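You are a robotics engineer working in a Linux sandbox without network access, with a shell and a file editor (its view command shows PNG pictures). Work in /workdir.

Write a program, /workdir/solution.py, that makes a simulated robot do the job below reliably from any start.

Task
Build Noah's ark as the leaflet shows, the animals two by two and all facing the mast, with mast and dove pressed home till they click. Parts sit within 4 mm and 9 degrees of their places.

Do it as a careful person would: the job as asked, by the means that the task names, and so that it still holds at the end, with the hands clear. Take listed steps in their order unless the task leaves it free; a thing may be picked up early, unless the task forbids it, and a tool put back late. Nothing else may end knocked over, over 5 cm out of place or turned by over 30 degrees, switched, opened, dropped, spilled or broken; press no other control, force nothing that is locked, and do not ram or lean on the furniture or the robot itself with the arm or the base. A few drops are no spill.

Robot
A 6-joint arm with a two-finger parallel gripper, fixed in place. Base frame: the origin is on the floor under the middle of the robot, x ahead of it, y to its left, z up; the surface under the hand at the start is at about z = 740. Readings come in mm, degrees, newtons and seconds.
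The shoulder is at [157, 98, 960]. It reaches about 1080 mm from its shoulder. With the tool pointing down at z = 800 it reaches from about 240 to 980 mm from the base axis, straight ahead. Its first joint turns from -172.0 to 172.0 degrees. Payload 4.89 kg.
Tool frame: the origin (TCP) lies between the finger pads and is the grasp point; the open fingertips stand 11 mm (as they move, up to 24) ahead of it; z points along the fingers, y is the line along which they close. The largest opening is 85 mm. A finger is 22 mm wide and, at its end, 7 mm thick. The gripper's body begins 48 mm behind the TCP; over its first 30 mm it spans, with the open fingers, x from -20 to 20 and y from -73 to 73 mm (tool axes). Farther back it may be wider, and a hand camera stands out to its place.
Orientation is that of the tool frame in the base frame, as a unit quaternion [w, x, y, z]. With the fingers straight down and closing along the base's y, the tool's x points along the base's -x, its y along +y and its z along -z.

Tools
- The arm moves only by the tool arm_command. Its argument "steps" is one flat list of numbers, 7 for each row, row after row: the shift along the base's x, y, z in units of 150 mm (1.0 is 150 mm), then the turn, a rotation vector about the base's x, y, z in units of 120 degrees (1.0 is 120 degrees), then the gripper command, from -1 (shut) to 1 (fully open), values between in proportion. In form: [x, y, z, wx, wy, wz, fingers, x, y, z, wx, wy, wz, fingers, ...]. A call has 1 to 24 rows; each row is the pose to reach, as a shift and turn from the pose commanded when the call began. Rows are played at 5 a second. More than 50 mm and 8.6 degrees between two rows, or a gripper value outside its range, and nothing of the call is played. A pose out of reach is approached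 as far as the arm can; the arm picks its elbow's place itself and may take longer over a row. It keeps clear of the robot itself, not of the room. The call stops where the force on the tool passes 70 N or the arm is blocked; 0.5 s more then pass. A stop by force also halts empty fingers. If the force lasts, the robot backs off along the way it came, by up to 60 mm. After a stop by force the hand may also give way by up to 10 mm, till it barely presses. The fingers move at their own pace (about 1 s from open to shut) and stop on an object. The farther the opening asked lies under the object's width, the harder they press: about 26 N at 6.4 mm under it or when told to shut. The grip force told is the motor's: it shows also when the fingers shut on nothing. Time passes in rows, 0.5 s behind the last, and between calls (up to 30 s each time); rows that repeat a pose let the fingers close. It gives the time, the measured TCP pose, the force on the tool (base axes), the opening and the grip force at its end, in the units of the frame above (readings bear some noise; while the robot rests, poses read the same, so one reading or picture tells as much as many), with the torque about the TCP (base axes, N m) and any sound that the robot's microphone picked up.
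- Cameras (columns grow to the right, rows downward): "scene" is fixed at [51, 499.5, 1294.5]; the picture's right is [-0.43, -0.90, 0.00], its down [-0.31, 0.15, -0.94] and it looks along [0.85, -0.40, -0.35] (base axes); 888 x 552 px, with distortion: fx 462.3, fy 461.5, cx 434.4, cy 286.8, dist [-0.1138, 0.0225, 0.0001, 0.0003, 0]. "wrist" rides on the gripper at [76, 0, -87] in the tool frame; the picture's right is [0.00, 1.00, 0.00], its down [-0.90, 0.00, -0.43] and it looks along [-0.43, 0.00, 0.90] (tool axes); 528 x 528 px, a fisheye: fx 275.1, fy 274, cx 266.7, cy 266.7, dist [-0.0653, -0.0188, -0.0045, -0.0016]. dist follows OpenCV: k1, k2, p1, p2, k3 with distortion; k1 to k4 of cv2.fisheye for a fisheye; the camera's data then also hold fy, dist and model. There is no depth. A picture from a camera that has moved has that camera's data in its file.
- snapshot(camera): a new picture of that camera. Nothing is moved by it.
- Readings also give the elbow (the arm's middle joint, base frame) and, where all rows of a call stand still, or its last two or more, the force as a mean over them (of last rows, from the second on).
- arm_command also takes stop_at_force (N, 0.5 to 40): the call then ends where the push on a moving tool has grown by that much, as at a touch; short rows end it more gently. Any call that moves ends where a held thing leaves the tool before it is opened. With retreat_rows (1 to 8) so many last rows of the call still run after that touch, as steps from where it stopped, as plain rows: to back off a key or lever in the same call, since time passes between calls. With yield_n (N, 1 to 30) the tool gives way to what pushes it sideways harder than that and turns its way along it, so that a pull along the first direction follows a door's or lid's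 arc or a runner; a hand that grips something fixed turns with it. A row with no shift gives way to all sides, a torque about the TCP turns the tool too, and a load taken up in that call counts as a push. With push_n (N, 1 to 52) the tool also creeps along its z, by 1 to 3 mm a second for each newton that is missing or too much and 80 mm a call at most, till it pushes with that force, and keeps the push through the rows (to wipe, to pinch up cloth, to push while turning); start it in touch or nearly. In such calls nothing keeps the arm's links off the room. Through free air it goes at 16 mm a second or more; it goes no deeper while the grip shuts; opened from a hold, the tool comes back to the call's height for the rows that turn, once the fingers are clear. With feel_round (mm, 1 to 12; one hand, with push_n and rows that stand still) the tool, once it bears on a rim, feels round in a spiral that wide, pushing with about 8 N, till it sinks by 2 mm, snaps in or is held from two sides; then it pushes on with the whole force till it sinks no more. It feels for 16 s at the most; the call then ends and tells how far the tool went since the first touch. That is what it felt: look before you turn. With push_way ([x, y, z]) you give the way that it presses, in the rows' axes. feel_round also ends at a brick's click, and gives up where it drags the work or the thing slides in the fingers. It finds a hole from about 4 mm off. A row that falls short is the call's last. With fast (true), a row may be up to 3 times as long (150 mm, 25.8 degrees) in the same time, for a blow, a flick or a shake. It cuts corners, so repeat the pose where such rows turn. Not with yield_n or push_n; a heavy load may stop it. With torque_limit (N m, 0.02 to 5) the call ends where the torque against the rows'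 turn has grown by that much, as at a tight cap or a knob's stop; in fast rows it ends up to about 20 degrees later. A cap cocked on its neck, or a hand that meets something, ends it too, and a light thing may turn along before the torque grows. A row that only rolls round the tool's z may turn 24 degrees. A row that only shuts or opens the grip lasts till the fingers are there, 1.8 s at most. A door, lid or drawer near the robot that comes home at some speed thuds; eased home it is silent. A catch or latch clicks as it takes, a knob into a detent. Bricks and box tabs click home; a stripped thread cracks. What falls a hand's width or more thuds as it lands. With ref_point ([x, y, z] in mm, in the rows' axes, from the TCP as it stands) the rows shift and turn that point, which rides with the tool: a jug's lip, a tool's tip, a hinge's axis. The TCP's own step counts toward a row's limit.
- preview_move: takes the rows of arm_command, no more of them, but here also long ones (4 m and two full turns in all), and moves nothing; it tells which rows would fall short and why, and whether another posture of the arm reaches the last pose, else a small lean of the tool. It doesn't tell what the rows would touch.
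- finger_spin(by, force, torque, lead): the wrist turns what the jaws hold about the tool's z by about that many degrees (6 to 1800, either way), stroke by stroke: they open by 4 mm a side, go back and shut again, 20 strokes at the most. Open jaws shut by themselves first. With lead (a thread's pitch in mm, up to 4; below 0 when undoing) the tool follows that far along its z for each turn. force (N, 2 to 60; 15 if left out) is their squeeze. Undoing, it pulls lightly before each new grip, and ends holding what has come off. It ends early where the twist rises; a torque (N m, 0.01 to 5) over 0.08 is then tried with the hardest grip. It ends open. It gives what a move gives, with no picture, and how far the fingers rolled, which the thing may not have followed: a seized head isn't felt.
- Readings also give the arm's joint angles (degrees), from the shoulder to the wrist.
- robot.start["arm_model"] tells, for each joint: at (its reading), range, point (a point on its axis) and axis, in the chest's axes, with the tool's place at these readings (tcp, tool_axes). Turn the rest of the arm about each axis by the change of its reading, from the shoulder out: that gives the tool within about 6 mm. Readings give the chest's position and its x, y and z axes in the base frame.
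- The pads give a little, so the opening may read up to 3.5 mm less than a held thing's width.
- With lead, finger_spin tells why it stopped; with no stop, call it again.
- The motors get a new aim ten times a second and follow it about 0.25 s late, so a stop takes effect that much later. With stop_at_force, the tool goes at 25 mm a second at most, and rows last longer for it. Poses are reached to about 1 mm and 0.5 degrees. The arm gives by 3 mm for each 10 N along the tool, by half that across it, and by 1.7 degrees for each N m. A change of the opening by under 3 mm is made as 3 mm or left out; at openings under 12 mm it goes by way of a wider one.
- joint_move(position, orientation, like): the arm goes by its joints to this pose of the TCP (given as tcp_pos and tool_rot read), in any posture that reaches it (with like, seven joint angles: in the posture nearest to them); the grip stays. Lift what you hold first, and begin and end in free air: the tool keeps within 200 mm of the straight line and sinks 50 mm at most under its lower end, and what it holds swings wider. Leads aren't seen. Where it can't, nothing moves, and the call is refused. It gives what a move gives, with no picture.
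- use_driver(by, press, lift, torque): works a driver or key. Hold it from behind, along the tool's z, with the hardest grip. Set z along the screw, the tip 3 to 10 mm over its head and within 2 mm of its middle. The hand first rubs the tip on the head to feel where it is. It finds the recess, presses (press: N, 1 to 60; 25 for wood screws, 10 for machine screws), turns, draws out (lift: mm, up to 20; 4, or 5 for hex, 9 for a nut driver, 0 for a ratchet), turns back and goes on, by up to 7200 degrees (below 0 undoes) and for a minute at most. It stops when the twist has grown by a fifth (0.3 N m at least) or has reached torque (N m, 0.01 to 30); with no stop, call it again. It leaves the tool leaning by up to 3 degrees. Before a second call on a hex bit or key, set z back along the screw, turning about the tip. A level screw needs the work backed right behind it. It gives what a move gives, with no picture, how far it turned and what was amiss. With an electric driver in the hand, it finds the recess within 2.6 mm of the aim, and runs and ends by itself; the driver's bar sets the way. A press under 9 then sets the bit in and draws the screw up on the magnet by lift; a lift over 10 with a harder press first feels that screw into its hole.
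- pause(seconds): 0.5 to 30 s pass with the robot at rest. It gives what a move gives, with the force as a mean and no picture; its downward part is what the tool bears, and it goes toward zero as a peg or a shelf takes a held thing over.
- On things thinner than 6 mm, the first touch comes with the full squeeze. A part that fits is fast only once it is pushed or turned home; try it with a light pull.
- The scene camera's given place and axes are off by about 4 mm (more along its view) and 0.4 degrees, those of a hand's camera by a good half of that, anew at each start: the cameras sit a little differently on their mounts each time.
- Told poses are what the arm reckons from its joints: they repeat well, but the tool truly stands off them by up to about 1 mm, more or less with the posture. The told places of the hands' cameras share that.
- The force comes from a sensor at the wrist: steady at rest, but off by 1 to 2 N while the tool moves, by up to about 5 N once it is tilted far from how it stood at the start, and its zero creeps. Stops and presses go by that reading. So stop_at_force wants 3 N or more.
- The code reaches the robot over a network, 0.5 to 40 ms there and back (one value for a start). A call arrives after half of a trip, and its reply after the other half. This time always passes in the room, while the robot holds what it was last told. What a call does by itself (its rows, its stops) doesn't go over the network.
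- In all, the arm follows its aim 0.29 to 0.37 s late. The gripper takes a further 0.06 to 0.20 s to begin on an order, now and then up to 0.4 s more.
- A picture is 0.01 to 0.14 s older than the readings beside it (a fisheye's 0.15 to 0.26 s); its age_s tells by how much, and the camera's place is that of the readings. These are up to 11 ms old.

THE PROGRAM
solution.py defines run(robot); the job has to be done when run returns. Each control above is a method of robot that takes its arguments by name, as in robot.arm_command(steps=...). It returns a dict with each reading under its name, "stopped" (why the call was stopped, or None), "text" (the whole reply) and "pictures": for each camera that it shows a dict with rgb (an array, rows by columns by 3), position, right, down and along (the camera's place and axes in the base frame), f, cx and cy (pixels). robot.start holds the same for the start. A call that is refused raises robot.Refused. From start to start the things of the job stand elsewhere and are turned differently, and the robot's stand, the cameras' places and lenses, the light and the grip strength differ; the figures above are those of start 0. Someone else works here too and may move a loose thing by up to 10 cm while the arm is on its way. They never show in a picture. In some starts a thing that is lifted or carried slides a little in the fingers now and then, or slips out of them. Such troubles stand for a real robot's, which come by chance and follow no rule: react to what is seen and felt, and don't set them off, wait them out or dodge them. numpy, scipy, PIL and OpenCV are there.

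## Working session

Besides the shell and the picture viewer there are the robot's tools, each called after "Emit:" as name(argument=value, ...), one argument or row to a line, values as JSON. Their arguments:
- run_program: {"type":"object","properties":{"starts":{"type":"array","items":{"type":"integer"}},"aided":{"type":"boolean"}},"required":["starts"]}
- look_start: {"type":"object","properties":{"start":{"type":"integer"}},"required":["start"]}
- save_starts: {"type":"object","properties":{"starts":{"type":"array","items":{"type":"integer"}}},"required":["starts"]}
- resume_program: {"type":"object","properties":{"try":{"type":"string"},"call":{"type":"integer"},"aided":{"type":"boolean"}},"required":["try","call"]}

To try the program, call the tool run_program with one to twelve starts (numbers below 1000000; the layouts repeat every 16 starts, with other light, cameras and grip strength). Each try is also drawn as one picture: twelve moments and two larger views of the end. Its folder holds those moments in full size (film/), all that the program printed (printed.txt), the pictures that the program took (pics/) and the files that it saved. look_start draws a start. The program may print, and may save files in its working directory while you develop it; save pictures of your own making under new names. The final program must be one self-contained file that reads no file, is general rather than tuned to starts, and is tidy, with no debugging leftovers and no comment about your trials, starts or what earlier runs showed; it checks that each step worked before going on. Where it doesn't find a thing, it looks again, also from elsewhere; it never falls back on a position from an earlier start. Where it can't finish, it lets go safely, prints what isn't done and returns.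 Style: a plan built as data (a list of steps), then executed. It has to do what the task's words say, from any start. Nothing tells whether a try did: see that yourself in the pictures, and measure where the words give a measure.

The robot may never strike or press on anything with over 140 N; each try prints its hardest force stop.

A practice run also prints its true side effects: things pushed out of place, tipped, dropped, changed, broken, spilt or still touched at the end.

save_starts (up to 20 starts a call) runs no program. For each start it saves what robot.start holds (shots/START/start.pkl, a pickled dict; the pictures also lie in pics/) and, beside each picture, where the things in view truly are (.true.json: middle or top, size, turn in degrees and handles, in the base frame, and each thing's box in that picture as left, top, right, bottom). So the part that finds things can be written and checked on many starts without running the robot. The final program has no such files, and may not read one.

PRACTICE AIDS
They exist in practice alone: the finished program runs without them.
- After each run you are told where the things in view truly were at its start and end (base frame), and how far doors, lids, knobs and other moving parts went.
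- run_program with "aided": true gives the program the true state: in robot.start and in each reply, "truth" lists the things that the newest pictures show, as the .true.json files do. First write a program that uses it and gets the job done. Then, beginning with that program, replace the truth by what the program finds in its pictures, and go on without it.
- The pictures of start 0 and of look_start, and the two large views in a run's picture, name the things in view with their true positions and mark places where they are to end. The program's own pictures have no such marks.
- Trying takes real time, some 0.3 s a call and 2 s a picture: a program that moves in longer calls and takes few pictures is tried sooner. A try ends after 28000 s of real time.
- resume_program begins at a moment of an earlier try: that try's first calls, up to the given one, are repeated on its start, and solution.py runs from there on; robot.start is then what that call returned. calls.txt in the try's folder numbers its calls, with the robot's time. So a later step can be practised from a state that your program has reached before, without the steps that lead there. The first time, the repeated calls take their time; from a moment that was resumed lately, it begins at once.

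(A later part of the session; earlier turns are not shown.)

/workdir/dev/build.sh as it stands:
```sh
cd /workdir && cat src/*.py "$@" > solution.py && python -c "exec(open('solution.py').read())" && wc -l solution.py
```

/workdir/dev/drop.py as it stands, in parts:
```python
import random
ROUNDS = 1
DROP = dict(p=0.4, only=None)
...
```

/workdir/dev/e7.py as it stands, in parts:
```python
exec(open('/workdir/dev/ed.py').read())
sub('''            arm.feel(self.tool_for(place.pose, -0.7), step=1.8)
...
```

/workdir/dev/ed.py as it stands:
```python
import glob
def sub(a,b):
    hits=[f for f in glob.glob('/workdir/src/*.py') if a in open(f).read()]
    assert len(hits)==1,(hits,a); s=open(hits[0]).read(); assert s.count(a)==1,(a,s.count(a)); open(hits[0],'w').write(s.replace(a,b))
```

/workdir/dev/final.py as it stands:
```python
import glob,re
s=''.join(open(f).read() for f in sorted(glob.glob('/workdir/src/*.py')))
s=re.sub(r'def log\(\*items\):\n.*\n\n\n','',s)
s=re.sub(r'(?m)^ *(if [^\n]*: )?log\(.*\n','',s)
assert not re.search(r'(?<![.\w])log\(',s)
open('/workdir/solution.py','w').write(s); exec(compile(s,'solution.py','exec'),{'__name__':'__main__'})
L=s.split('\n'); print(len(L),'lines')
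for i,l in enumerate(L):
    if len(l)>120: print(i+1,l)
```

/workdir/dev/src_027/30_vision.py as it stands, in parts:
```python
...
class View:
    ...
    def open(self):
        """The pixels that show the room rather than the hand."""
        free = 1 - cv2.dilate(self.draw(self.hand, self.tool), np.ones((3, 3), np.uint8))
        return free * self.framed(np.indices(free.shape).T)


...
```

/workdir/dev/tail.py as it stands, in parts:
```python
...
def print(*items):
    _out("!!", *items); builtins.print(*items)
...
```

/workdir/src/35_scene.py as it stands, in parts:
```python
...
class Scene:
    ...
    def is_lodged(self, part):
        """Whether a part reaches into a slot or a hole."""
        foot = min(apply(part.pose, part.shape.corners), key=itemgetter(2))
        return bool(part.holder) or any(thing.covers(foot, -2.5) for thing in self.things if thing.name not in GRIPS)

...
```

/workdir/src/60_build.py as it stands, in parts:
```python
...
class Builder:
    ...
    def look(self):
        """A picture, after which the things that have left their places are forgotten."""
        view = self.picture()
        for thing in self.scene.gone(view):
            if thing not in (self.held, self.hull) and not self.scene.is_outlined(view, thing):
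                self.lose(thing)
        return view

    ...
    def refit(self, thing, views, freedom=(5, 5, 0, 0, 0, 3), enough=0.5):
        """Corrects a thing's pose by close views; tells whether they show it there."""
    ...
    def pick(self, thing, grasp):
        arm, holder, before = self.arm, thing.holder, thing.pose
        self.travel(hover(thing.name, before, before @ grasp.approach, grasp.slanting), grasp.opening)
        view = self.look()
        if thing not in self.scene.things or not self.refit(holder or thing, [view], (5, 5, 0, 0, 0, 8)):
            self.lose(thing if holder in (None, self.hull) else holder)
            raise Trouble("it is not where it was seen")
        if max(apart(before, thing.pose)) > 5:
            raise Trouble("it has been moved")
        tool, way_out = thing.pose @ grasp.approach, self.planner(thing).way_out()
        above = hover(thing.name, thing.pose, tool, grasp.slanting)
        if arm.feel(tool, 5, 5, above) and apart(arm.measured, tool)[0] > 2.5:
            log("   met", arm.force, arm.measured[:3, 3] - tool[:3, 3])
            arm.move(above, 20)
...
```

Emit:
run_program(
  starts=[85,86,87,88,89,90,91,92,93,94,95,96],
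)

```text
start 85: the program ran to its end; ended at 782 s after 432 calls; force stops 0; side effects: none; picture: runs/030_start85/film.png
truly, at the start (base frame, mm): ark hull middle [754.0, 369.0, 763.0], turned -43.0 degrees; cabin gable middle [345.0, 428.0, 782.0], turned -45.0 degrees; cabin wall middle [383.0, 467.0, 764.0], turned -45.0 degrees; cabin gable middle [422.0, 506.0, 782.0], turned -45.0 degrees; cabin wall middle [461.0, 545.0, 764.0], turned -45.0 degrees; cabin roof middle [978.0, 147.0, 766.0], turned -36.0 degrees; wooden sheep middle [616.0, 252.0, 760.0], turned 92.0 degrees; wooden giraffe middle [586.0, 588.0, 782.0], turned 111.0 degrees; wooden lion middle [494.0, 412.0, 764.0], turned -3.0 degrees; wooden elephant middle [528.0, 254.0, 764.0], turned 32.0 degrees; wooden lion middle [670.0, 279.0, 764.0], turned -45.0 degrees; wooden elephant middle [700.0, 175.0, 764.0], turned -149.0 degrees; wooden sheep middle [887.0, -113.0, 760.0], turned -43.0 degrees; wooden giraffe middle [749.0, 127.0, 782.0], turned -24.0 degrees; blue peg doll middle [696.0, 114.0, 767.0], turned -113.0 degrees; purple peg doll middle [834.0, 128.0, 767.0], turned -6.0 degrees
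truly, at the end (base frame, mm): ark hull middle [754.0, 369.0, 763.0], turned -42.0 degrees; cabin gable middle [781.0, 345.0, 813.0], turned 48.0 degrees; cabin wall middle [771.0, 388.0, 805.0], turned -42.0 degrees; cabin gable middle [727.0, 393.0, 813.0], turned 48.0 degrees; cabin wall middle [737.0, 350.0, 805.0], turned -43.0 degrees; cabin roof middle [754.0, 369.0, 843.0], turned 138.0 degrees; wooden sheep middle [633.0, 443.0, 796.0], turned -42.0 degrees; wooden giraffe middle [802.0, 288.0, 818.0], turned -43.0 degrees; wooden lion middle [840.0, 254.0, 800.0], turned -43.0 degrees; wooden elephant middle [707.0, 447.0, 800.0], turned -42.0 degrees; wooden lion middle [876.0, 294.0, 800.0], turned -43.0 degrees; wooden elephant middle [671.0, 408.0, 800.0], turned -42.0 degrees; wooden sheep middle [669.0, 483.0, 796.0], turned -43.0 degrees; wooden giraffe middle [839.0, 328.0, 818.0], turned -43.0 degrees; blue peg doll middle [602.0, 479.0, 803.0], turned -41.0 degrees; purple peg doll middle [630.0, 510.0, 803.0], turned -42.0 degrees
The ark is built.

start 86: the program ran to its end; ended at 821 s after 453 calls; force stops 0; side effects: none; picture: runs/030_start86/film.png
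truly, at the start (base frame, mm): ark hull middle [714.0, 467.0, 763.0], turned -45.0 degrees; cabin gable middle [338.0, 627.0, 782.0], turned -46.0 degrees; cabin wall middle [378.0, 665.0, 764.0], turned -46.0 degrees; cabin gable middle [417.0, 703.0, 782.0], turned -46.0 degrees; cabin wall middle [457.0, 741.0, 764.0], turned -46.0 degrees; cabin roof middle [1051.0, 141.0, 766.0], turned 156.0 degrees; wooden sheep middle [690.0, 659.0, 760.0], turned 76.0 degrees; wooden giraffe middle [499.0, 490.0, 782.0], turned 155.0 degrees; wooden lion middle [689.0, 202.0, 764.0], turned -39.0 degrees; wooden elephant middle [593.0, 333.0, 764.0], turned -49.0 degrees; wooden lion middle [613.0, 388.0, 764.0], turned 79.0 degrees; wooden elephant middle [933.0, 277.0, 764.0], turned -95.0 degrees; wooden sheep middle [651.0, 294.0, 760.0], turned 25.0 degrees; wooden giraffe middle [718.0, 254.0, 782.0], turned 173.0 degrees; blue peg doll middle [770.0, 131.0, 767.0], turned -54.0 degrees; purple peg doll middle [890.0, 208.0, 767.0], turned 130.0 degrees
truly, at the end (base frame, mm): ark hull middle [714.0, 467.0, 763.0], turned -45.0 degrees; cabin gable middle [740.0, 442.0, 813.0], turned 45.0 degrees; cabin wall middle [732.0, 486.0, 805.0], turned -45.0 degrees; cabin gable middle [689.0, 492.0, 813.0], turned 45.0 degrees; cabin wall middle [695.0, 449.0, 805.0], turned -45.0 degrees; cabin roof middle [715.0, 466.0, 843.0], turned -45.0 degrees; wooden sheep middle [596.0, 546.0, 796.0], turned -45.0 degrees; wooden giraffe middle [797.0, 422.0, 818.0], turned -45.0 degrees; wooden lion middle [794.0, 347.0, 800.0], turned -45.0 degrees; wooden elephant middle [633.0, 509.0, 800.0], turned -45.0 degrees; wooden lion middle [832.0, 386.0, 800.0], turned -45.0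 degrees; wooden elephant middle [671.0, 547.0, 800.0], turned -45.0 degrees; wooden sheep middle [634.0, 584.0, 796.0], turned -45.0 degrees; wooden giraffe middle [759.0, 384.0, 818.0], turned -45.0 degrees; blue peg doll middle [567.0, 583.0, 803.0], turned -44.0 degrees; purple peg doll middle [596.0, 614.0, 803.0], turned -46.0 degrees
The ark is built.

start 87: the program ran to its end; ended at 803 s after 449 calls; force stops 0; side effects: none; picture: runs/030_start87/film.png
truly, at the start (base frame, mm): ark hull middle [679.0, 291.0, 763.0], turned -45.0 degrees; cabin gable middle [278.0, 451.0, 782.0], turned -53.0 degrees; cabin wall middle [322.0, 483.0, 764.0], turned -53.0 degrees; cabin gable middle [366.0, 516.0, 782.0], turned -53.0 degrees; cabin wall middle [410.0, 549.0, 764.0], turned -53.0 degrees; cabin roof middle [1017.0, -18.0, 766.0], turned -50.0 degrees; wooden sheep middle [422.0, 232.0, 760.0], turned -84.0 degrees; wooden giraffe middle [396.0, 371.0, 782.0], turned 147.0 degrees; wooden lion middle [499.0, 265.0, 764.0], turned -142.0 degrees; wooden elephant middle [547.0, 120.0, 764.0], turned -82.0 degrees; wooden lion middle [579.0, 229.0, 764.0], turned 14.0 degrees; wooden elephant middle [714.0, 74.0, 764.0], turned -10.0 degrees; wooden sheep middle [616.0, 66.0, 760.0], turned 147.0 degrees; wooden giraffe middle [678.0, 9.0, 782.0], turned -179.0 degrees; blue peg doll middle [885.0, -161.0, 767.0], turned 28.0 degrees; purple peg doll middle [803.0, -183.0, 767.0], turned 72.0 degrees
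truly, at the end (base frame, mm): ark hull middle [679.0, 291.0, 763.0], turned -45.0 degrees; cabin wall middle [697.0, 310.0, 805.0], turned -45.0 degrees; cabin gable middle [653.0, 316.0, 813.0], turned 45.0 degrees; cabin wall middle [660.0, 273.0, 805.0], turned -45.0 degrees; cabin roof middle [679.0, 291.0, 843.0], turned 135.0 degrees; wooden sheep middle [599.0, 409.0, 796.0], turned -45.0 degrees; wooden giraffe middle [762.0, 246.0, 818.0], turned -45.0 degrees; wooden lion middle [759.0, 172.0, 800.0], turned -45.0 degrees; wooden elephant middle [598.0, 334.0, 800.0], turned -45.0 degrees; wooden lion middle [798.0, 210.0, 800.0], turned -45.0 degrees; wooden elephant middle [636.0, 372.0, 800.0], turned -45.0 degrees; wooden sheep middle [561.0, 371.0, 796.0], turned -45.0 degrees; wooden giraffe middle [724.0, 208.0, 818.0], turned -45.0 degrees; blue peg doll middle [532.0, 409.0, 803.0], turned -45.0 degrees; purple peg doll middle [561.0, 438.0, 803.0], turned -46.0 degrees; lookout ring middle [810.0, 158.0, 866.0], turned -4.0 degrees
The ark is built.

start 88: the program ran to its end; ended at 861 s after 478 calls; force stops 0; side effects: none; picture: runs/030_start88/film.png
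truly, at the start (base frame, mm): ark hull middle [794.0, -65.0, 763.0], turned -90.0 degrees; cabin gable middle [640.0, 267.0, 782.0], turned -72.0 degrees; cabin wall middle [692.0, 284.0, 764.0], turned -72.0 degrees; cabin gable middle [745.0, 301.0, 782.0], turned -72.0 degrees; cabin wall middle [797.0, 318.0, 764.0], turned -72.0 degrees; cabin roof middle [800.0, -386.0, 766.0], turned -52.0 degrees; wooden sheep middle [613.0, -65.0, 760.0], turned 71.0 degrees; wooden giraffe middle [547.0, 93.0, 782.0], turned -133.0 degrees; wooden lion middle [649.0, 32.0, 764.0], turned -44.0 degrees; wooden elephant middle [906.0, 90.0, 764.0], turned 25.0 degrees; wooden lion middle [668.0, -292.0, 764.0], turned 5.0 degrees; wooden elephant middle [621.0, -223.0, 764.0], turned 128.0 degrees; wooden sheep middle [573.0, -161.0, 760.0], turned -148.0 degrees; wooden giraffe middle [628.0, 90.0, 782.0], turned 132.0 degrees; blue peg doll middle [788.0, -494.0, 767.0], turned -50.0 degrees; purple peg doll middle [530.0, -335.0, 767.0], turned -176.0 degrees
truly, at the end (base frame, mm): ark hull middle [794.0, -65.0, 763.0], turned -90.0 degrees; cabin gable middle [794.0, -100.0, 813.0], turned 0.0 degrees; cabin wall middle [820.0, -64.0, 805.0], turned -91.0 degrees; cabin gable middle [794.0, -28.0, 813.0], turned 0.0 degrees; cabin wall middle [768.0, -64.0, 805.0], turned -91.0 degrees; cabin roof middle [794.0, -65.0, 843.0], turned 90.0 degrees; wooden sheep middle [822.0, 75.0, 796.0], turned -90.0 degrees; wooden giraffe middle [766.0, -155.0, 818.0], turned -90.0 degrees; wooden lion middle [819.0, -206.0, 800.0], turned -91.0 degrees; wooden elephant middle [768.0, 23.0, 800.0], turned -90.0 degrees; wooden lion middle [765.0, -205.0, 800.0], turned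 -91.0 degrees; wooden elephant middle [821.0, 23.0, 800.0], turned -91.0 degrees; wooden sheep middle [768.0, 76.0, 796.0], turned -90.0 degrees; wooden giraffe middle [820.0, -155.0, 818.0], turned -90.0 degrees; blue peg doll middle [774.0, 122.0, 803.0], turned -88.0 degrees; purple peg doll middle [816.0, 123.0, 803.0], turned -91.0 degrees
The ark is built.

start 89: the program ran to its end; ended at 825 s after 463 calls; force stops 0; side effects: none; picture: runs/030_start89/film.png
truly, at the start (base frame, mm): ark hull middle [843.0, 64.0, 763.0], turned -87.0 degrees; cabin gable middle [687.0, 392.0, 782.0], turned -87.0 degrees; cabin wall middle [742.0, 396.0, 764.0], turned -87.0 degrees; cabin gable middle [797.0, 399.0, 782.0], turned -87.0 degrees; cabin wall middle [851.0, 402.0, 764.0], turned -87.0 degrees; cabin roof middle [856.0, -243.0, 766.0], turned -92.0 degrees; wooden sheep middle [697.0, 117.0, 760.0], turned -80.0 degrees; wooden giraffe middle [953.0, 229.0, 782.0], turned 82.0 degrees; wooden lion middle [616.0, -145.0, 764.0], turned -64.0 degrees; wooden elephant middle [711.0, 16.0, 764.0], turned -103.0 degrees; wooden lion middle [595.0, 265.0, 764.0], turned -103.0 degrees; wooden elephant middle [651.0, 129.0, 764.0], turned -87.0 degrees; wooden sheep middle [599.0, 90.0, 760.0], turned 172.0 degrees; wooden giraffe middle [710.0, 189.0, 782.0], turned -107.0 degrees; blue peg doll middle [698.0, -223.0, 767.0], turned 89.0 degrees; purple peg doll middle [690.0, -60.0, 767.0], turned 29.0 degrees
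truly, at the end (base frame, mm): ark hull middle [843.0, 64.0, 763.0], turned -87.0 degrees; cabin gable middle [845.0, 28.0, 813.0], turned 3.0 degrees; cabin wall middle [869.0, 66.0, 805.0], turned -87.0 degrees; cabin gable middle [841.0, 100.0, 813.0], turned 3.0 degrees; cabin wall middle [817.0, 63.0, 805.0], turned -87.0 degrees; cabin roof middle [843.0, 64.0, 843.0], turned 93.0 degrees; wooden sheep middle [863.0, 205.0, 796.0], turned -87.0 degrees; wooden giraffe middle [875.0, -25.0, 818.0], turned -87.0 degrees; wooden lion middle [824.0, -78.0, 800.0], turned -87.0 degrees; wooden elephant middle [865.0, 153.0, 800.0], turned -87.0 degrees; wooden lion middle [878.0, -75.0, 800.0], turned -87.0 degrees; wooden elephant middle [811.0, 150.0, 800.0], turned -87.0 degrees; wooden sheep middle [808.0, 201.0, 796.0], turned -87.0 degrees; wooden giraffe middle [821.0, -28.0, 818.0], turned -87.0 degrees; blue peg doll middle [811.0, 249.0, 803.0], turned -87.0 degrees; purple peg doll middle [854.0, 252.0, 803.0], turned -88.0 degrees
The ark is built.

start 90: the program ran to its end; ended at 899 s after 484 calls; force stops 0; side effects: none; picture: runs/030_start90/film.png
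truly, at the start (base frame, mm): ark hull middle [714.0, 255.0, 763.0], turned -45.0 degrees; cabin gable middle [388.0, 438.0, 782.0], turned -42.0 degrees; cabin wall middle [425.0, 479.0, 764.0], turned -42.0 degrees; cabin gable middle [462.0, 520.0, 782.0], turned -42.0 degrees; cabin wall middle [499.0, 561.0, 764.0], turned -42.0 degrees; cabin roof middle [972.0, -6.0, 766.0], turned 39.0 degrees; wooden sheep middle [385.0, 282.0, 760.0], turned -108.0 degrees; wooden giraffe middle [352.0, 326.0, 782.0], turned 152.0 degrees; wooden lion middle [765.0, -58.0, 764.0], turned 94.0 degrees; wooden elephant middle [471.0, 310.0, 764.0], turned 154.0 degrees; wooden lion middle [626.0, 145.0, 764.0], turned 24.0 degrees; wooden elephant middle [531.0, 198.0, 764.0], turned 47.0 degrees; wooden sheep middle [668.0, 25.0, 760.0], turned 24.0 degrees; wooden giraffe middle [739.0, -154.0, 782.0], turned -34.0 degrees; blue peg doll middle [701.0, 63.0, 767.0], turned -60.0 degrees; purple peg doll middle [820.0, -192.0, 767.0], turned 143.0 degrees
truly, at the end (base frame, mm): ark hull middle [714.0, 254.0, 763.0], turned -45.0 degrees; cabin wall middle [732.0, 274.0, 805.0], turned -45.0 degrees; cabin gable middle [689.0, 280.0, 813.0], turned 45.0 degrees; cabin wall middle [696.0, 236.0, 805.0], turned -45.0 degrees; cabin roof middle [714.0, 255.0, 843.0], turned -45.0 degrees; wooden sheep middle [596.0, 334.0, 796.0], turned -45.0 degrees; wooden giraffe middle [797.0, 210.0, 818.0], turned -45.0 degrees; wooden lion middle [794.0, 136.0, 800.0], turned -45.0 degrees; wooden elephant middle [671.0, 336.0, 800.0], turned -45.0 degrees; wooden lion middle [833.0, 174.0, 800.0], turned -45.0 degrees; wooden elephant middle [633.0, 298.0, 800.0], turned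 -45.0 degrees; wooden sheep middle [633.0, 372.0, 796.0], turned -45.0 degrees; wooden giraffe middle [758.0, 172.0, 818.0], turned -45.0 degrees; blue peg doll middle [566.0, 371.0, 803.0], turned -43.0 degrees; purple peg doll middle [596.0, 402.0, 803.0], turned -46.0 degrees; lookout ring middle [846.0, 123.0, 866.0], turned 118.0 degrees
sheep: it is not in the fingers
mast: it is not in the fingers
The ark is built.

start 91: the program ran to its end; ended at 829 s after 478 calls; force stops 0; side effects: none; picture: runs/030_start91/film.png
truly, at the start (base frame, mm): ark hull middle [660.0, 394.0, 763.0], turned -47.0 degrees; cabin gable middle [239.0, 544.0, 782.0], turned -53.0 degrees; cabin wall middle [283.0, 577.0, 764.0], turned -53.0 degrees; cabin gable middle [327.0, 610.0, 782.0], turned -53.0 degrees; cabin wall middle [371.0, 643.0, 764.0], turned -53.0 degrees; cabin roof middle [873.0, 140.0, 766.0], turned 132.0 degrees; wooden sheep middle [642.0, 197.0, 760.0], turned -144.0 degrees; wooden giraffe middle [495.0, 389.0, 782.0], turned -34.0 degrees; wooden lion middle [377.0, 385.0, 764.0], turned 49.0 degrees; wooden elephant middle [414.0, 347.0, 764.0], turned 12.0 degrees; wooden lion middle [497.0, 272.0, 764.0], turned 8.0 degrees; wooden elephant middle [374.0, 293.0, 764.0], turned 108.0 degrees; wooden sheep middle [572.0, 236.0, 760.0], turned 39.0 degrees; wooden giraffe middle [637.0, 111.0, 782.0], turned -151.0 degrees; blue peg doll middle [810.0, 12.0, 767.0], turned -123.0 degrees; purple peg doll middle [950.0, 34.0, 767.0], turned -130.0 degrees
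truly, at the end (base frame, mm): ark hull middle [659.0, 393.0, 763.0], turned -47.0 degrees; cabin wall middle [677.0, 411.0, 805.0], turned -47.0 degrees; cabin gable middle [634.0, 419.0, 813.0], turned 43.0 degrees; cabin wall middle [639.0, 375.0, 805.0], turned -47.0 degrees; cabin roof middle [659.0, 393.0, 843.0], turned -47.0 degrees; wooden sheep middle [544.0, 477.0, 796.0], turned -47.0 degrees; wooden giraffe middle [702.0, 308.0, 818.0], turned -47.0 degrees; wooden lion middle [775.0, 308.0, 800.0], turned -47.0 degrees; wooden elephant middle [619.0, 476.0, 800.0], turned -47.0 degrees; wooden lion middle [735.0, 272.0, 800.0], turned -47.0 degrees; wooden elephant middle [579.0, 439.0, 800.0], turned -47.0 degrees; wooden sheep middle [583.0, 513.0, 796.0], turned -47.0 degrees; wooden giraffe middle [741.0, 346.0, 818.0], turned -47.0 degrees; blue peg doll middle [516.0, 515.0, 803.0], turned -45.0 degrees; purple peg doll middle [546.0, 544.0, 803.0], turned -47.0 degrees; lookout ring middle [787.0, 257.0, 866.0], turned 97.0 degrees
The ark is built.

start 92: the program ran to its end; ended at 839 s after 453 calls; force stops 0; side effects: none; picture: runs/030_start92/film.png
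truly, at the start (base frame, mm): ark hull middle [650.0, 359.0, 763.0], turned -46.0 degrees; cabin gable middle [265.0, 547.0, 782.0], turned -68.0 degrees; cabin wall middle [316.0, 567.0, 764.0], turned -68.0 degrees; cabin gable middle [367.0, 588.0, 782.0], turned -68.0 degrees; cabin wall middle [418.0, 608.0, 764.0], turned -68.0 degrees; cabin roof middle [921.0, 166.0, 766.0], turned -23.0 degrees; wooden sheep middle [381.0, 379.0, 760.0], turned -129.0 degrees; wooden giraffe middle [491.0, 216.0, 782.0], turned 149.0 degrees; wooden lion middle [459.0, 377.0, 764.0], turned 85.0 degrees; wooden elephant middle [504.0, 311.0, 764.0], turned 88.0 degrees; wooden lion middle [683.0, 14.0, 764.0], turned 29.0 degrees; wooden elephant middle [540.0, 256.0, 764.0], turned 143.0 degrees; wooden sheep middle [698.0, 137.0, 760.0], turned 132.0 degrees; wooden giraffe middle [989.0, -25.0, 782.0], turned 128.0 degrees; blue peg doll middle [760.0, 46.0, 767.0], turned 100.0 degrees; purple peg doll middle [852.0, 82.0, 767.0], turned -63.0 degrees
truly, at the end (base frame, mm): ark hull middle [650.0, 359.0, 763.0], turned -46.0 degrees; cabin gable middle [675.0, 333.0, 813.0], turned 44.0 degrees; cabin wall middle [668.0, 377.0, 805.0], turned -46.0 degrees; cabin gable middle [625.0, 385.0, 813.0], turned 44.0 degrees; cabin wall middle [631.0, 341.0, 805.0], turned -46.0 degrees; cabin roof middle [650.0, 359.0, 843.0], turned 134.0 degrees; wooden sheep middle [572.0, 478.0, 796.0], turned -46.0 degrees; wooden giraffe middle [692.0, 275.0, 818.0], turned -46.0 degrees; wooden lion middle [767.0, 276.0, 800.0], turned -46.0 degrees; wooden elephant middle [608.0, 440.0, 800.0], turned -46.0 degrees; wooden lion middle [728.0, 238.0, 800.0], turned -46.0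 degrees; wooden elephant middle [569.0, 403.0, 800.0], turned -46.0 degrees; wooden sheep middle [534.0, 440.0, 796.0], turned -46.0 degrees; wooden giraffe middle [732.0, 313.0, 818.0], turned -46.0 degrees; blue peg doll middle [505.0, 478.0, 803.0], turned -46.0 degrees; purple peg doll middle [535.0, 508.0, 803.0], turned -45.0 degrees
The ark is built.

start 93: the program ran to its end; ended at 780 s after 437 calls; force stops 0; side effects: none; picture: runs/030_start93/film.png
truly, at the start (base frame, mm): ark hull middle [792.0, 399.0, 763.0], turned -46.0 degrees; cabin gable middle [386.0, 537.0, 782.0], turned -47.0 degrees; cabin wall middle [426.0, 574.0, 764.0], turned -47.0 degrees; cabin gable middle [466.0, 612.0, 782.0], turned -47.0 degrees; cabin wall middle [506.0, 649.0, 764.0], turned -47.0 degrees; cabin roof middle [1102.0, 58.0, 766.0], turned 5.0 degrees; wooden sheep middle [566.0, 267.0, 760.0], turned -54.0 degrees; wooden giraffe middle [626.0, 332.0, 782.0], turned -108.0 degrees; wooden lion middle [757.0, 258.0, 764.0], turned -60.0 degrees; wooden elephant middle [707.0, 140.0, 764.0], turned 137.0 degrees; wooden lion middle [651.0, 216.0, 764.0], turned 98.0 degrees; wooden elephant middle [687.0, 268.0, 764.0], turned 34.0 degrees; wooden sheep middle [591.0, 444.0, 760.0], turned 113.0 degrees; wooden giraffe middle [815.0, 82.0, 782.0], turned -24.0 degrees; blue peg doll middle [959.0, 184.0, 767.0], turned -171.0 degrees; purple peg doll middle [914.0, 103.0, 767.0], turned 0.0 degrees
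truly, at the end (base frame, mm): ark hull middle [792.0, 398.0, 763.0], turned -46.0 degrees; cabin wall middle [810.0, 417.0, 805.0], turned -46.0 degrees; cabin gable middle [767.0, 425.0, 813.0], turned 44.0 degrees; cabin wall middle [773.0, 380.0, 805.0], turned -46.0 degrees; cabin roof middle [791.0, 400.0, 843.0], turned -46.0 degrees; wooden sheep middle [714.0, 518.0, 796.0], turned -47.0 degrees; wooden giraffe middle [874.0, 353.0, 818.0], turned -46.0 degrees; wooden lion middle [909.0, 315.0, 800.0], turned -46.0 degrees; wooden elephant middle [712.0, 442.0, 800.0], turned -46.0 degrees; wooden lion middle [870.0, 278.0, 800.0], turned -46.0 degrees; wooden elephant middle [751.0, 480.0, 800.0], turned -46.0 degrees; wooden sheep middle [676.0, 480.0, 796.0], turned -46.0 degrees; wooden giraffe middle [835.0, 314.0, 818.0], turned -46.0 degrees; blue peg doll middle [647.0, 519.0, 803.0], turned -45.0 degrees; purple peg doll middle [677.0, 549.0, 803.0], turned -47.0 degrees; lookout ring middle [921.0, 264.0, 866.0], turned 160.0 degrees
The ark is built.

start 94: the program ran to its end; ended at 843 s after 477 calls; force stops 0; side effects: none; picture: runs/030_start94/film.png
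truly, at the start (base frame, mm): ark hull middle [700.0, 343.0, 763.0], turned -48.0 degrees; cabin gable middle [374.0, 489.0, 782.0], turned -30.0 degrees; cabin wall middle [401.0, 537.0, 764.0], turned -30.0 degrees; cabin gable middle [428.0, 584.0, 782.0], turned -30.0 degrees; cabin wall middle [456.0, 632.0, 764.0], turned -30.0 degrees; cabin roof middle [1029.0, 60.0, 766.0], turned 60.0 degrees; wooden sheep middle [584.0, 258.0, 760.0], turned 104.0 degrees; wooden giraffe middle [500.0, 348.0, 782.0], turned 102.0 degrees; wooden lion middle [536.0, 195.0, 764.0], turned -164.0 degrees; wooden elephant middle [338.0, 374.0, 764.0], turned -52.0 degrees; wooden lion middle [825.0, -114.0, 764.0], turned -55.0 degrees; wooden elephant middle [700.0, 160.0, 764.0], turned 5.0 degrees; wooden sheep middle [649.0, 221.0, 760.0], turned -180.0 degrees; wooden giraffe middle [761.0, 77.0, 782.0], turned 92.0 degrees; blue peg doll middle [618.0, 52.0, 767.0], turned 76.0 degrees; purple peg doll middle [905.0, -97.0, 767.0], turned -21.0 degrees
truly, at the end (base frame, mm): ark hull middle [699.0, 342.0, 763.0], turned -48.0 degrees; cabin wall middle [717.0, 360.0, 805.0], turned -48.0 degrees; cabin gable middle [674.0, 368.0, 813.0], turned 43.0 degrees; cabin wall middle [679.0, 324.0, 805.0], turned -48.0 degrees; cabin roof middle [699.0, 342.0, 843.0], turned -47.0 degrees; wooden sheep middle [584.0, 427.0, 796.0], turned -48.0 degrees; wooden giraffe middle [740.0, 257.0, 818.0], turned -47.0 degrees; wooden lion middle [774.0, 219.0, 800.0], turned -48.0 degrees; wooden elephant middle [620.0, 388.0, 800.0], turned -47.0 degrees; wooden lion middle [814.0, 256.0, 800.0], turned -48.0 degrees; wooden elephant middle [660.0, 424.0, 800.0], turned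 -48.0 degrees; wooden sheep middle [624.0, 462.0, 796.0], turned -48.0 degrees; wooden giraffe middle [780.0, 293.0, 818.0], turned -48.0 degrees; blue peg doll middle [557.0, 465.0, 803.0], turned -49.0 degrees; purple peg doll middle [588.0, 494.0, 803.0], turned -48.0 degrees; lookout ring middle [825.0, 204.0, 866.0], turned 158.0 degrees
giraffe: it is not in the fingers
The ark is built.

start 95: the program ran to its end; ended at 804 s after 448 calls; force stops 0; side effects: none; picture: runs/030_start95/film.png
truly, at the start (base frame, mm): ark hull middle [665.0, 362.0, 763.0], turned -46.0 degrees; cabin gable middle [293.0, 458.0, 782.0], turned -29.0 degrees; cabin wall middle [320.0, 506.0, 764.0], turned -29.0 degrees; cabin gable middle [346.0, 554.0, 782.0], turned -29.0 degrees; cabin wall middle [373.0, 602.0, 764.0], turned -29.0 degrees; cabin roof middle [974.0, 101.0, 766.0], turned -8.0 degrees; wooden sheep middle [422.0, 436.0, 760.0], turned -96.0 degrees; wooden giraffe middle [665.0, 536.0, 782.0], turned 53.0 degrees; wooden lion middle [521.0, 221.0, 764.0], turned 172.0 degrees; wooden elephant middle [561.0, 244.0, 764.0], turned 145.0 degrees; wooden lion middle [677.0, 167.0, 764.0], turned -126.0 degrees; wooden elephant middle [751.0, -54.0, 764.0], turned 111.0 degrees; wooden sheep middle [651.0, 99.0, 760.0], turned 35.0 degrees; wooden giraffe middle [852.0, 150.0, 782.0], turned -57.0 degrees; blue peg doll middle [802.0, 121.0, 767.0], turned -66.0 degrees; purple peg doll middle [776.0, 64.0, 767.0], turned 102.0 degrees
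truly, at the end (base frame, mm): ark hull middle [665.0, 362.0, 763.0], turned -46.0 degrees; cabin wall middle [683.0, 381.0, 805.0], turned -46.0 degrees; cabin gable middle [640.0, 388.0, 813.0], turned 44.0 degrees; cabin wall middle [646.0, 344.0, 805.0], turned -46.0 degrees; cabin roof middle [664.0, 362.0, 843.0], turned -46.0 degrees; wooden sheep middle [587.0, 481.0, 796.0], turned -46.0 degrees; wooden giraffe middle [709.0, 278.0, 818.0], turned -46.0 degrees; wooden lion middle [742.0, 241.0, 800.0], turned -46.0 degrees; wooden elephant middle [623.0, 443.0, 800.0], turned -46.0 degrees; wooden lion middle [782.0, 278.0, 800.0], turned -46.0 degrees; wooden elephant middle [585.0, 406.0, 800.0], turned -46.0 degrees; wooden sheep middle [548.0, 444.0, 796.0], turned -46.0 degrees; wooden giraffe middle [747.0, 315.0, 818.0], turned -46.0 degrees; blue peg doll middle [520.0, 481.0, 803.0], turned -45.0 degrees; purple peg doll middle [551.0, 512.0, 803.0], turned -47.0 degrees; lookout ring middle [794.0, 227.0, 866.0], turned -10.0 degrees
The ark is built.

start 96: the program ran to its end; ended at 929 s after 506 calls; force stops 0; side effects: none; picture: runs/030_start96/film.png
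truly, at the start (base frame, mm): ark hull middle [752.0, 91.0, 763.0], turned -89.0 degrees; cabin gable middle [595.0, 451.0, 782.0], turned -79.0 degrees; cabin wall middle [649.0, 462.0, 764.0], turned -79.0 degrees; cabin gable middle [703.0, 472.0, 782.0], turned -79.0 degrees; cabin wall middle [757.0, 483.0, 764.0], turned -79.0 degrees; cabin roof middle [556.0, -389.0, 766.0], turned 134.0 degrees; wooden sheep middle [584.0, -84.0, 760.0], turned 16.0 degrees; wooden giraffe middle [540.0, 286.0, 782.0], turned 58.0 degrees; wooden lion middle [647.0, 301.0, 764.0], turned 85.0 degrees; wooden elephant middle [521.0, 103.0, 764.0], turned 125.0 degrees; wooden lion middle [576.0, 206.0, 764.0], turned 149.0 degrees; wooden elephant middle [586.0, -192.0, 764.0], turned 160.0 degrees; wooden sheep middle [580.0, 145.0, 760.0], turned 157.0 degrees; wooden giraffe middle [571.0, -258.0, 782.0], turned 119.0 degrees; blue peg doll middle [498.0, -81.0, 767.0], turned 165.0 degrees; purple peg doll middle [670.0, -170.0, 767.0], turned 169.0 degrees
truly, at the end (base frame, mm): ark hull middle [751.0, 90.0, 763.0], turned -89.0 degrees; cabin gable middle [752.0, 55.0, 813.0], turned 2.0 degrees; cabin wall middle [777.0, 92.0, 805.0], turned -89.0 degrees; cabin gable middle [750.0, 127.0, 813.0], turned 1.0 degrees; cabin wall middle [725.0, 90.0, 805.0], turned -89.0 degrees; cabin roof middle [751.0, 90.0, 843.0], turned -88.0 degrees; wooden sheep middle [721.0, 230.0, 796.0], turned -89.0 degrees; wooden giraffe middle [726.0, 0.0, 818.0], turned -89.0 degrees; wooden lion middle [727.0, -52.0, 800.0], turned -89.0 degrees; wooden elephant middle [776.0, 178.0, 800.0], turned -89.0 degrees; wooden lion middle [781.0, -50.0, 800.0], turned -89.0 degrees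; wooden elephant middle [723.0, 176.0, 800.0], turned -89.0 degrees; wooden sheep middle [775.0, 231.0, 796.0], turned -89.0 degrees; wooden giraffe middle [780.0, 1.0, 818.0], turned -89.0 degrees; blue peg doll middle [725.0, 276.0, 803.0], turned -87.0 degrees; purple peg doll middle [768.0, 277.0, 803.0], turned -89.0 degrees
rainbow: it does not sit right
rainbow: it is not where it was seen
rainbow: it is not where it was seen
rainbow: it is not where it was seen
rainbow: it is not where it was seen
The ark is built.
```

```bash
cd /workdir; ls runs/030_start96/film | tail -5; ls runs/030_start96/pics | tail -8; python -c "
import cv2,glob
for f in sorted(glob.glob('runs/030_start96/film/*'))[-3:]+['runs/030_start96/film.png']: print(f,cv2.imread(f).shape if f.endswith(('png','jpg')) else '')"
```

```text
07_392s.png
08_543s.png
09_676s.png
10_882s.png
11_929s.png
545_wrist.json
545_wrist.png
548_wrist.json
548_wrist.png
551_wrist.json
551_wrist.png
554_wrist.json
554_wrist.png
runs/030_start96/film/09_676s.png (400, 640, 3)
runs/030_start96/film/10_882s.png (400, 640, 3)
runs/030_start96/film/11_929s.png (400, 640, 3)
runs/030_start96/film.png (1000, 1280, 3)
```

View /workdir/runs/030_start96/film.png

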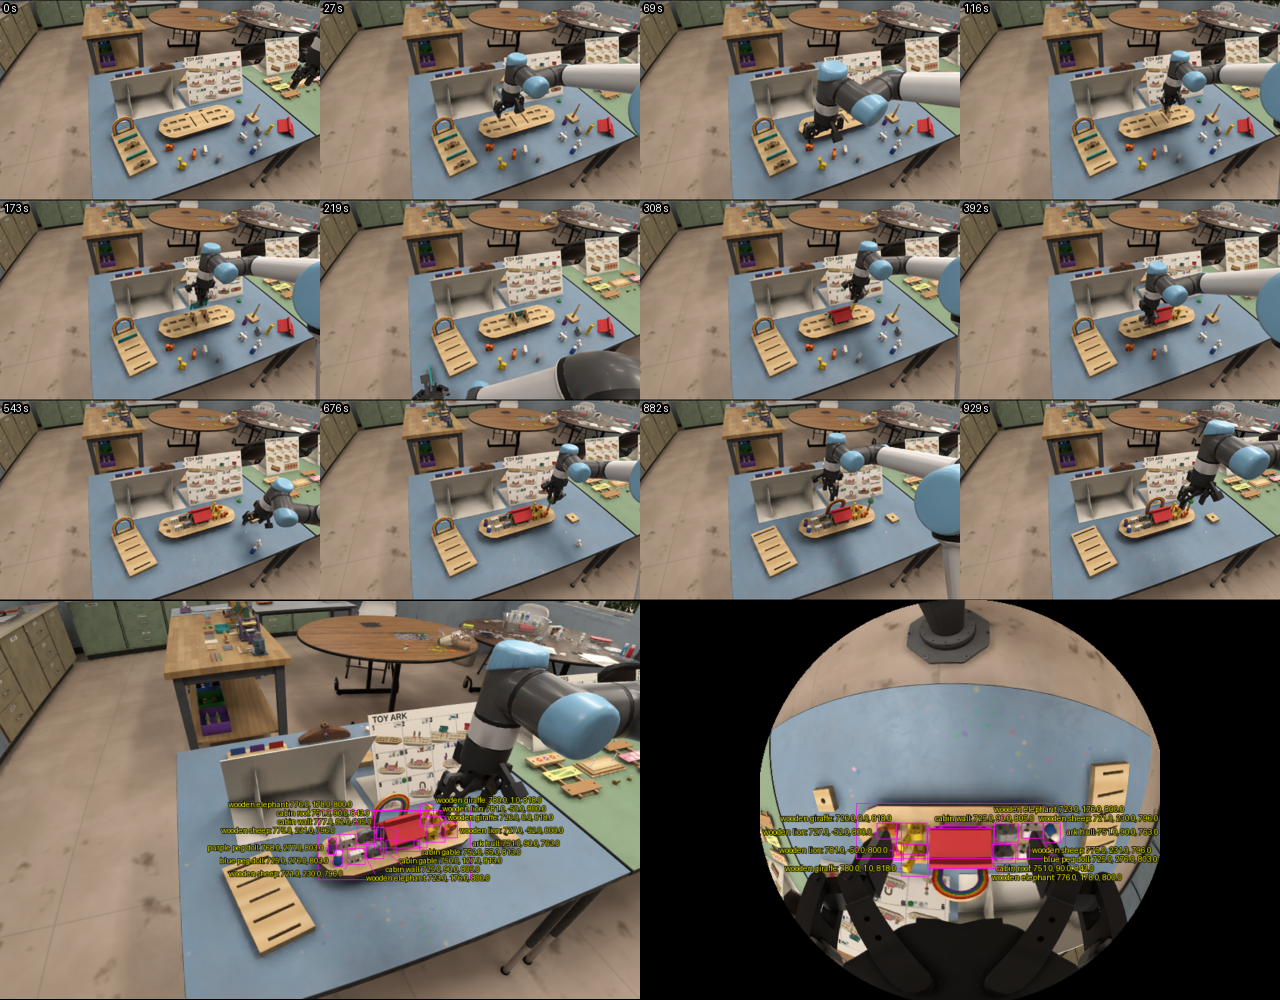

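```bash
cd /workdir && cat > dev/ends.py <<'E'
import cv2,glob,sys,numpy as np
ims=[]
for d in sorted(glob.glob(f'/workdir/runs/{sys.argv[1]}_*')):
    fs=sorted(glob.glob(d+'/pics/*_wrist.png'),key=lambda f:int(f.split('/')[-1].split('_')[0]))
    im=cv2.imread(fs[-2])[::-1,::-1][110:370,24:504].copy(); cv2.putText(im,d.split('start')[-1],(5,250),0,.7,(255,255,255),2); ims.append(im)
while len(ims)%3: ims.append(ims[0]*0)
cv2.imwrite('/workdir/v/a.jpg',np.vstack([np.hstack(ims[i:i+3]) for i in range(0,len(ims),3)]))
E
python dev/ends.py 030
```

```text
(no output)
```

View /workdir/v/a.jpg

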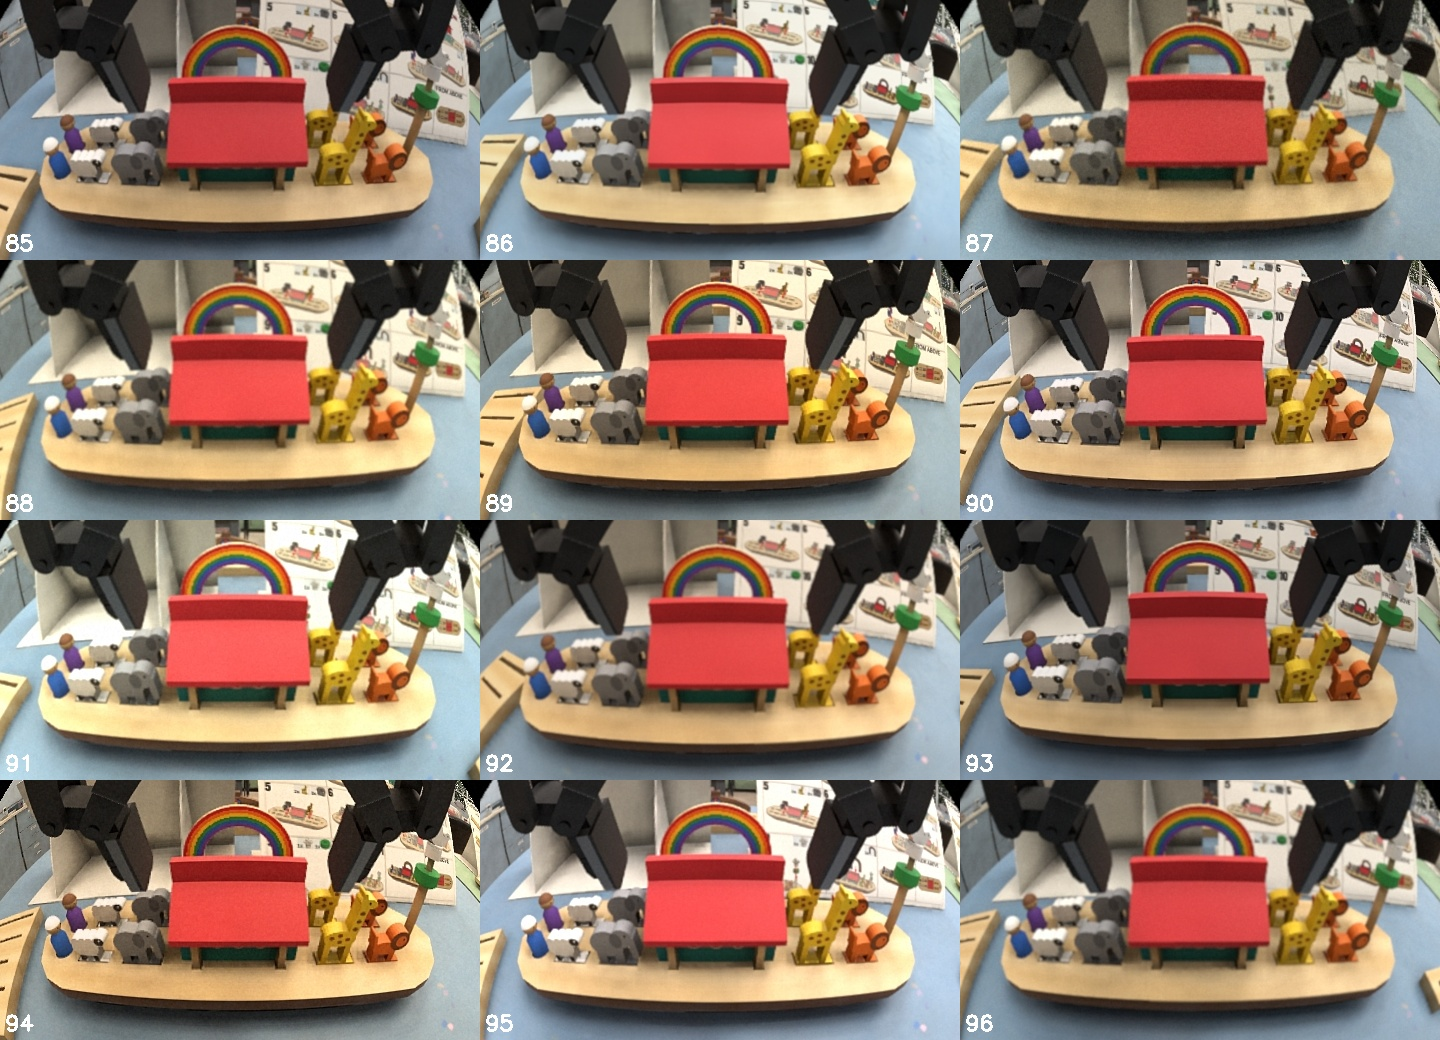

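```bash
cd /workdir && awk '$2>715' runs/030_start96/calls.txt | awk '{printf "%s ", ($4=="snapshot" ? "S"$2 : substr($4,1,1))}'; echo; cat > dev/t1.py <<'E'
import cv2,glob,numpy as np,json
d='/workdir/runs/030_start96'
fs=sorted(glob.glob(d+'/pics/*_wrist.png'),key=lambda f:int(f.split('/')[-1].split('_')[0]))
print(len(fs),[f.split('/')[-1][:3] for f in fs[-32:]]); print(open(fs[-1][:-3]+'json').read()[:700])
ims=[cv2.resize(cv2.imread(fs[i])[::-1,::-1],(400,400),interpolation=cv2.INTER_AREA) for i in (-30,-29,-28,-27,-23,-7,-6,-5)]
cv2.imwrite('/workdir/v/a.jpg',np.vstack([np.hstack(ims[i:i+4]) for i in range(0,len(ims),4)]))
E
python dev/t1.py
```

```text
a p S717.1 a p S723.9 a a a a p S734.9 a a p a p S743.1 a a p S753.1 a p S758.3 a p S763.5 a a p S772.6 a p S777.8 a p S783.0 a a p S787.8 a a p S797.8 a p S803.0 a p S808.2 a a p S812.8 a a p S822.7 a p S827.9 a p S833.1 a a p S837.7 a a p S847.6 a p S852.9 a p S858.0 a a p S862.6 a a p S872.4 a p S877.6 a p S882.8 a a p S887.5 a a a a p S896.1 a a a a p a p S908.1 a a p S913.8 a p S917.8 a p S921.2 a p S924.8 a 
109 ['431', '437', '443', '448', '451', '454', '458', '461', '464', '468', '473', '476', '479', '483', '487', '490', '493', '498', '502', '505', '508', '512', '516', '519', '523', '527', '533', '541', '545', '548', '551', '554']
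{"position": [588.8, -89.9, 1004.9], "right": [-0.2855, 0.9583, 0.0022], "down": [0.6704, 0.1982, 0.715], "along": [0.6848, 0.2056, -0.6991], "f": 275.1, "cx": 266.7, "cy": 266.7, "fy": 274.0, "dist": [-0.0653, -0.0188, -0.0045, -0.0016], "model": "fisheye", "age_s": 0.216}
```

View /workdir/v/a.jpg

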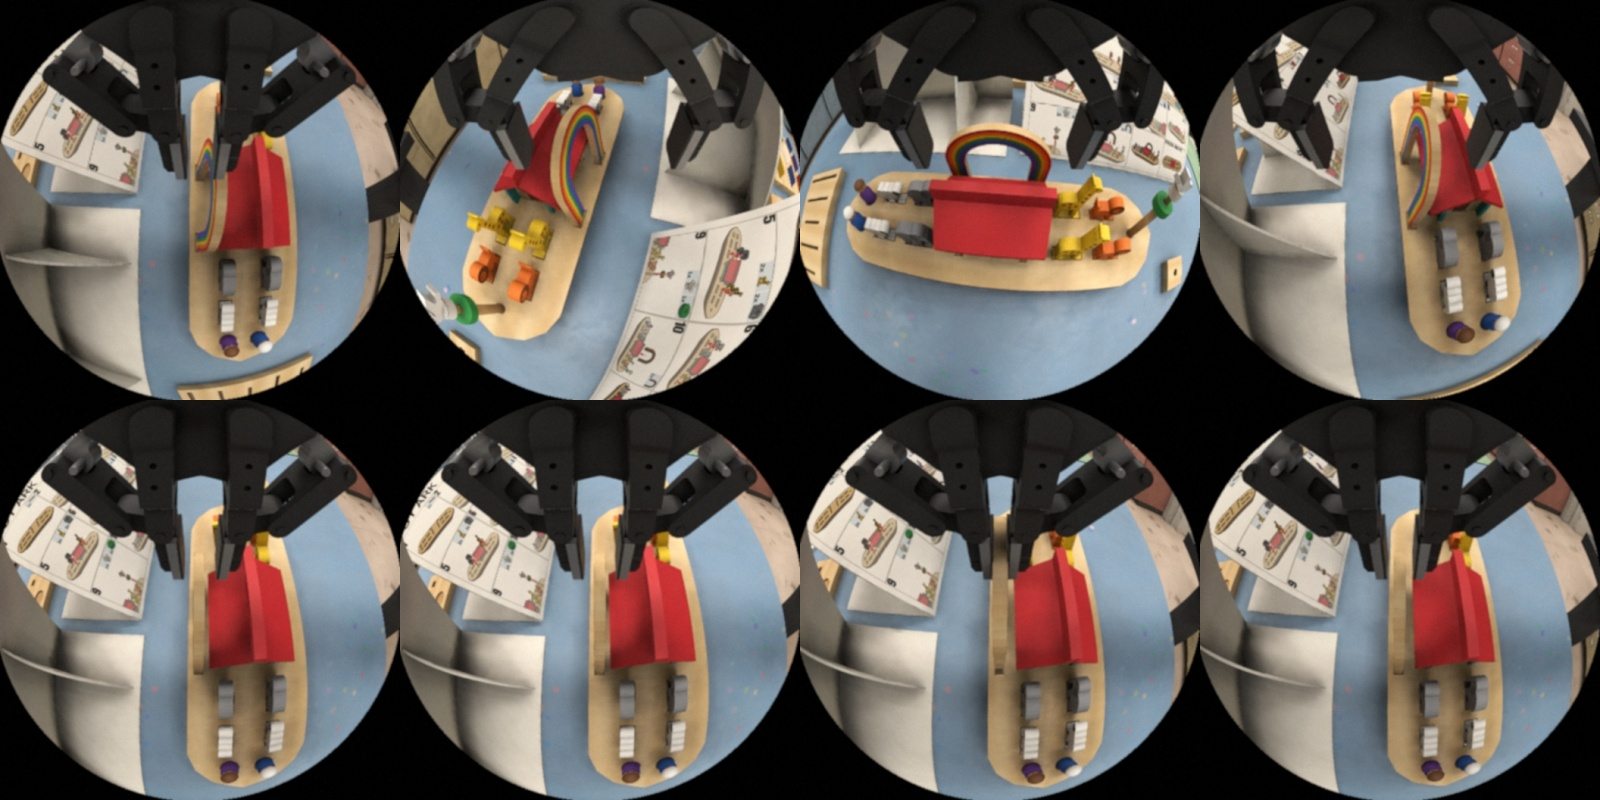

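```bash
cd /workdir && cp -r src dev/src_030 && cat > dev/e1.py <<'E'
exec(open('/workdir/dev/ed.py').read())
sub('''        view = self.look()
        if thing not in self.scene.things or not self.refit(holder or thing, [view], (5, 5, 0, 0, 0, 8)):
''','''        view, stuck = self.look(), not holder and self.scene.is_lodged(thing)
        if thing not in self.scene.things or not (self.refit(holder or thing, [view], (5, 5, 0, 0, 0, 8)) or stuck):
''')
E
python dev/e1.py; python dev/final.py && sed -i 's/^ROUNDS = 1/ROUNDS = 2/' dev/drop.py && sh dev/build.sh dev/tail.py dev/drop.py && python -c "import solution"
```

```text
2102 lines
2186 solution.py
```

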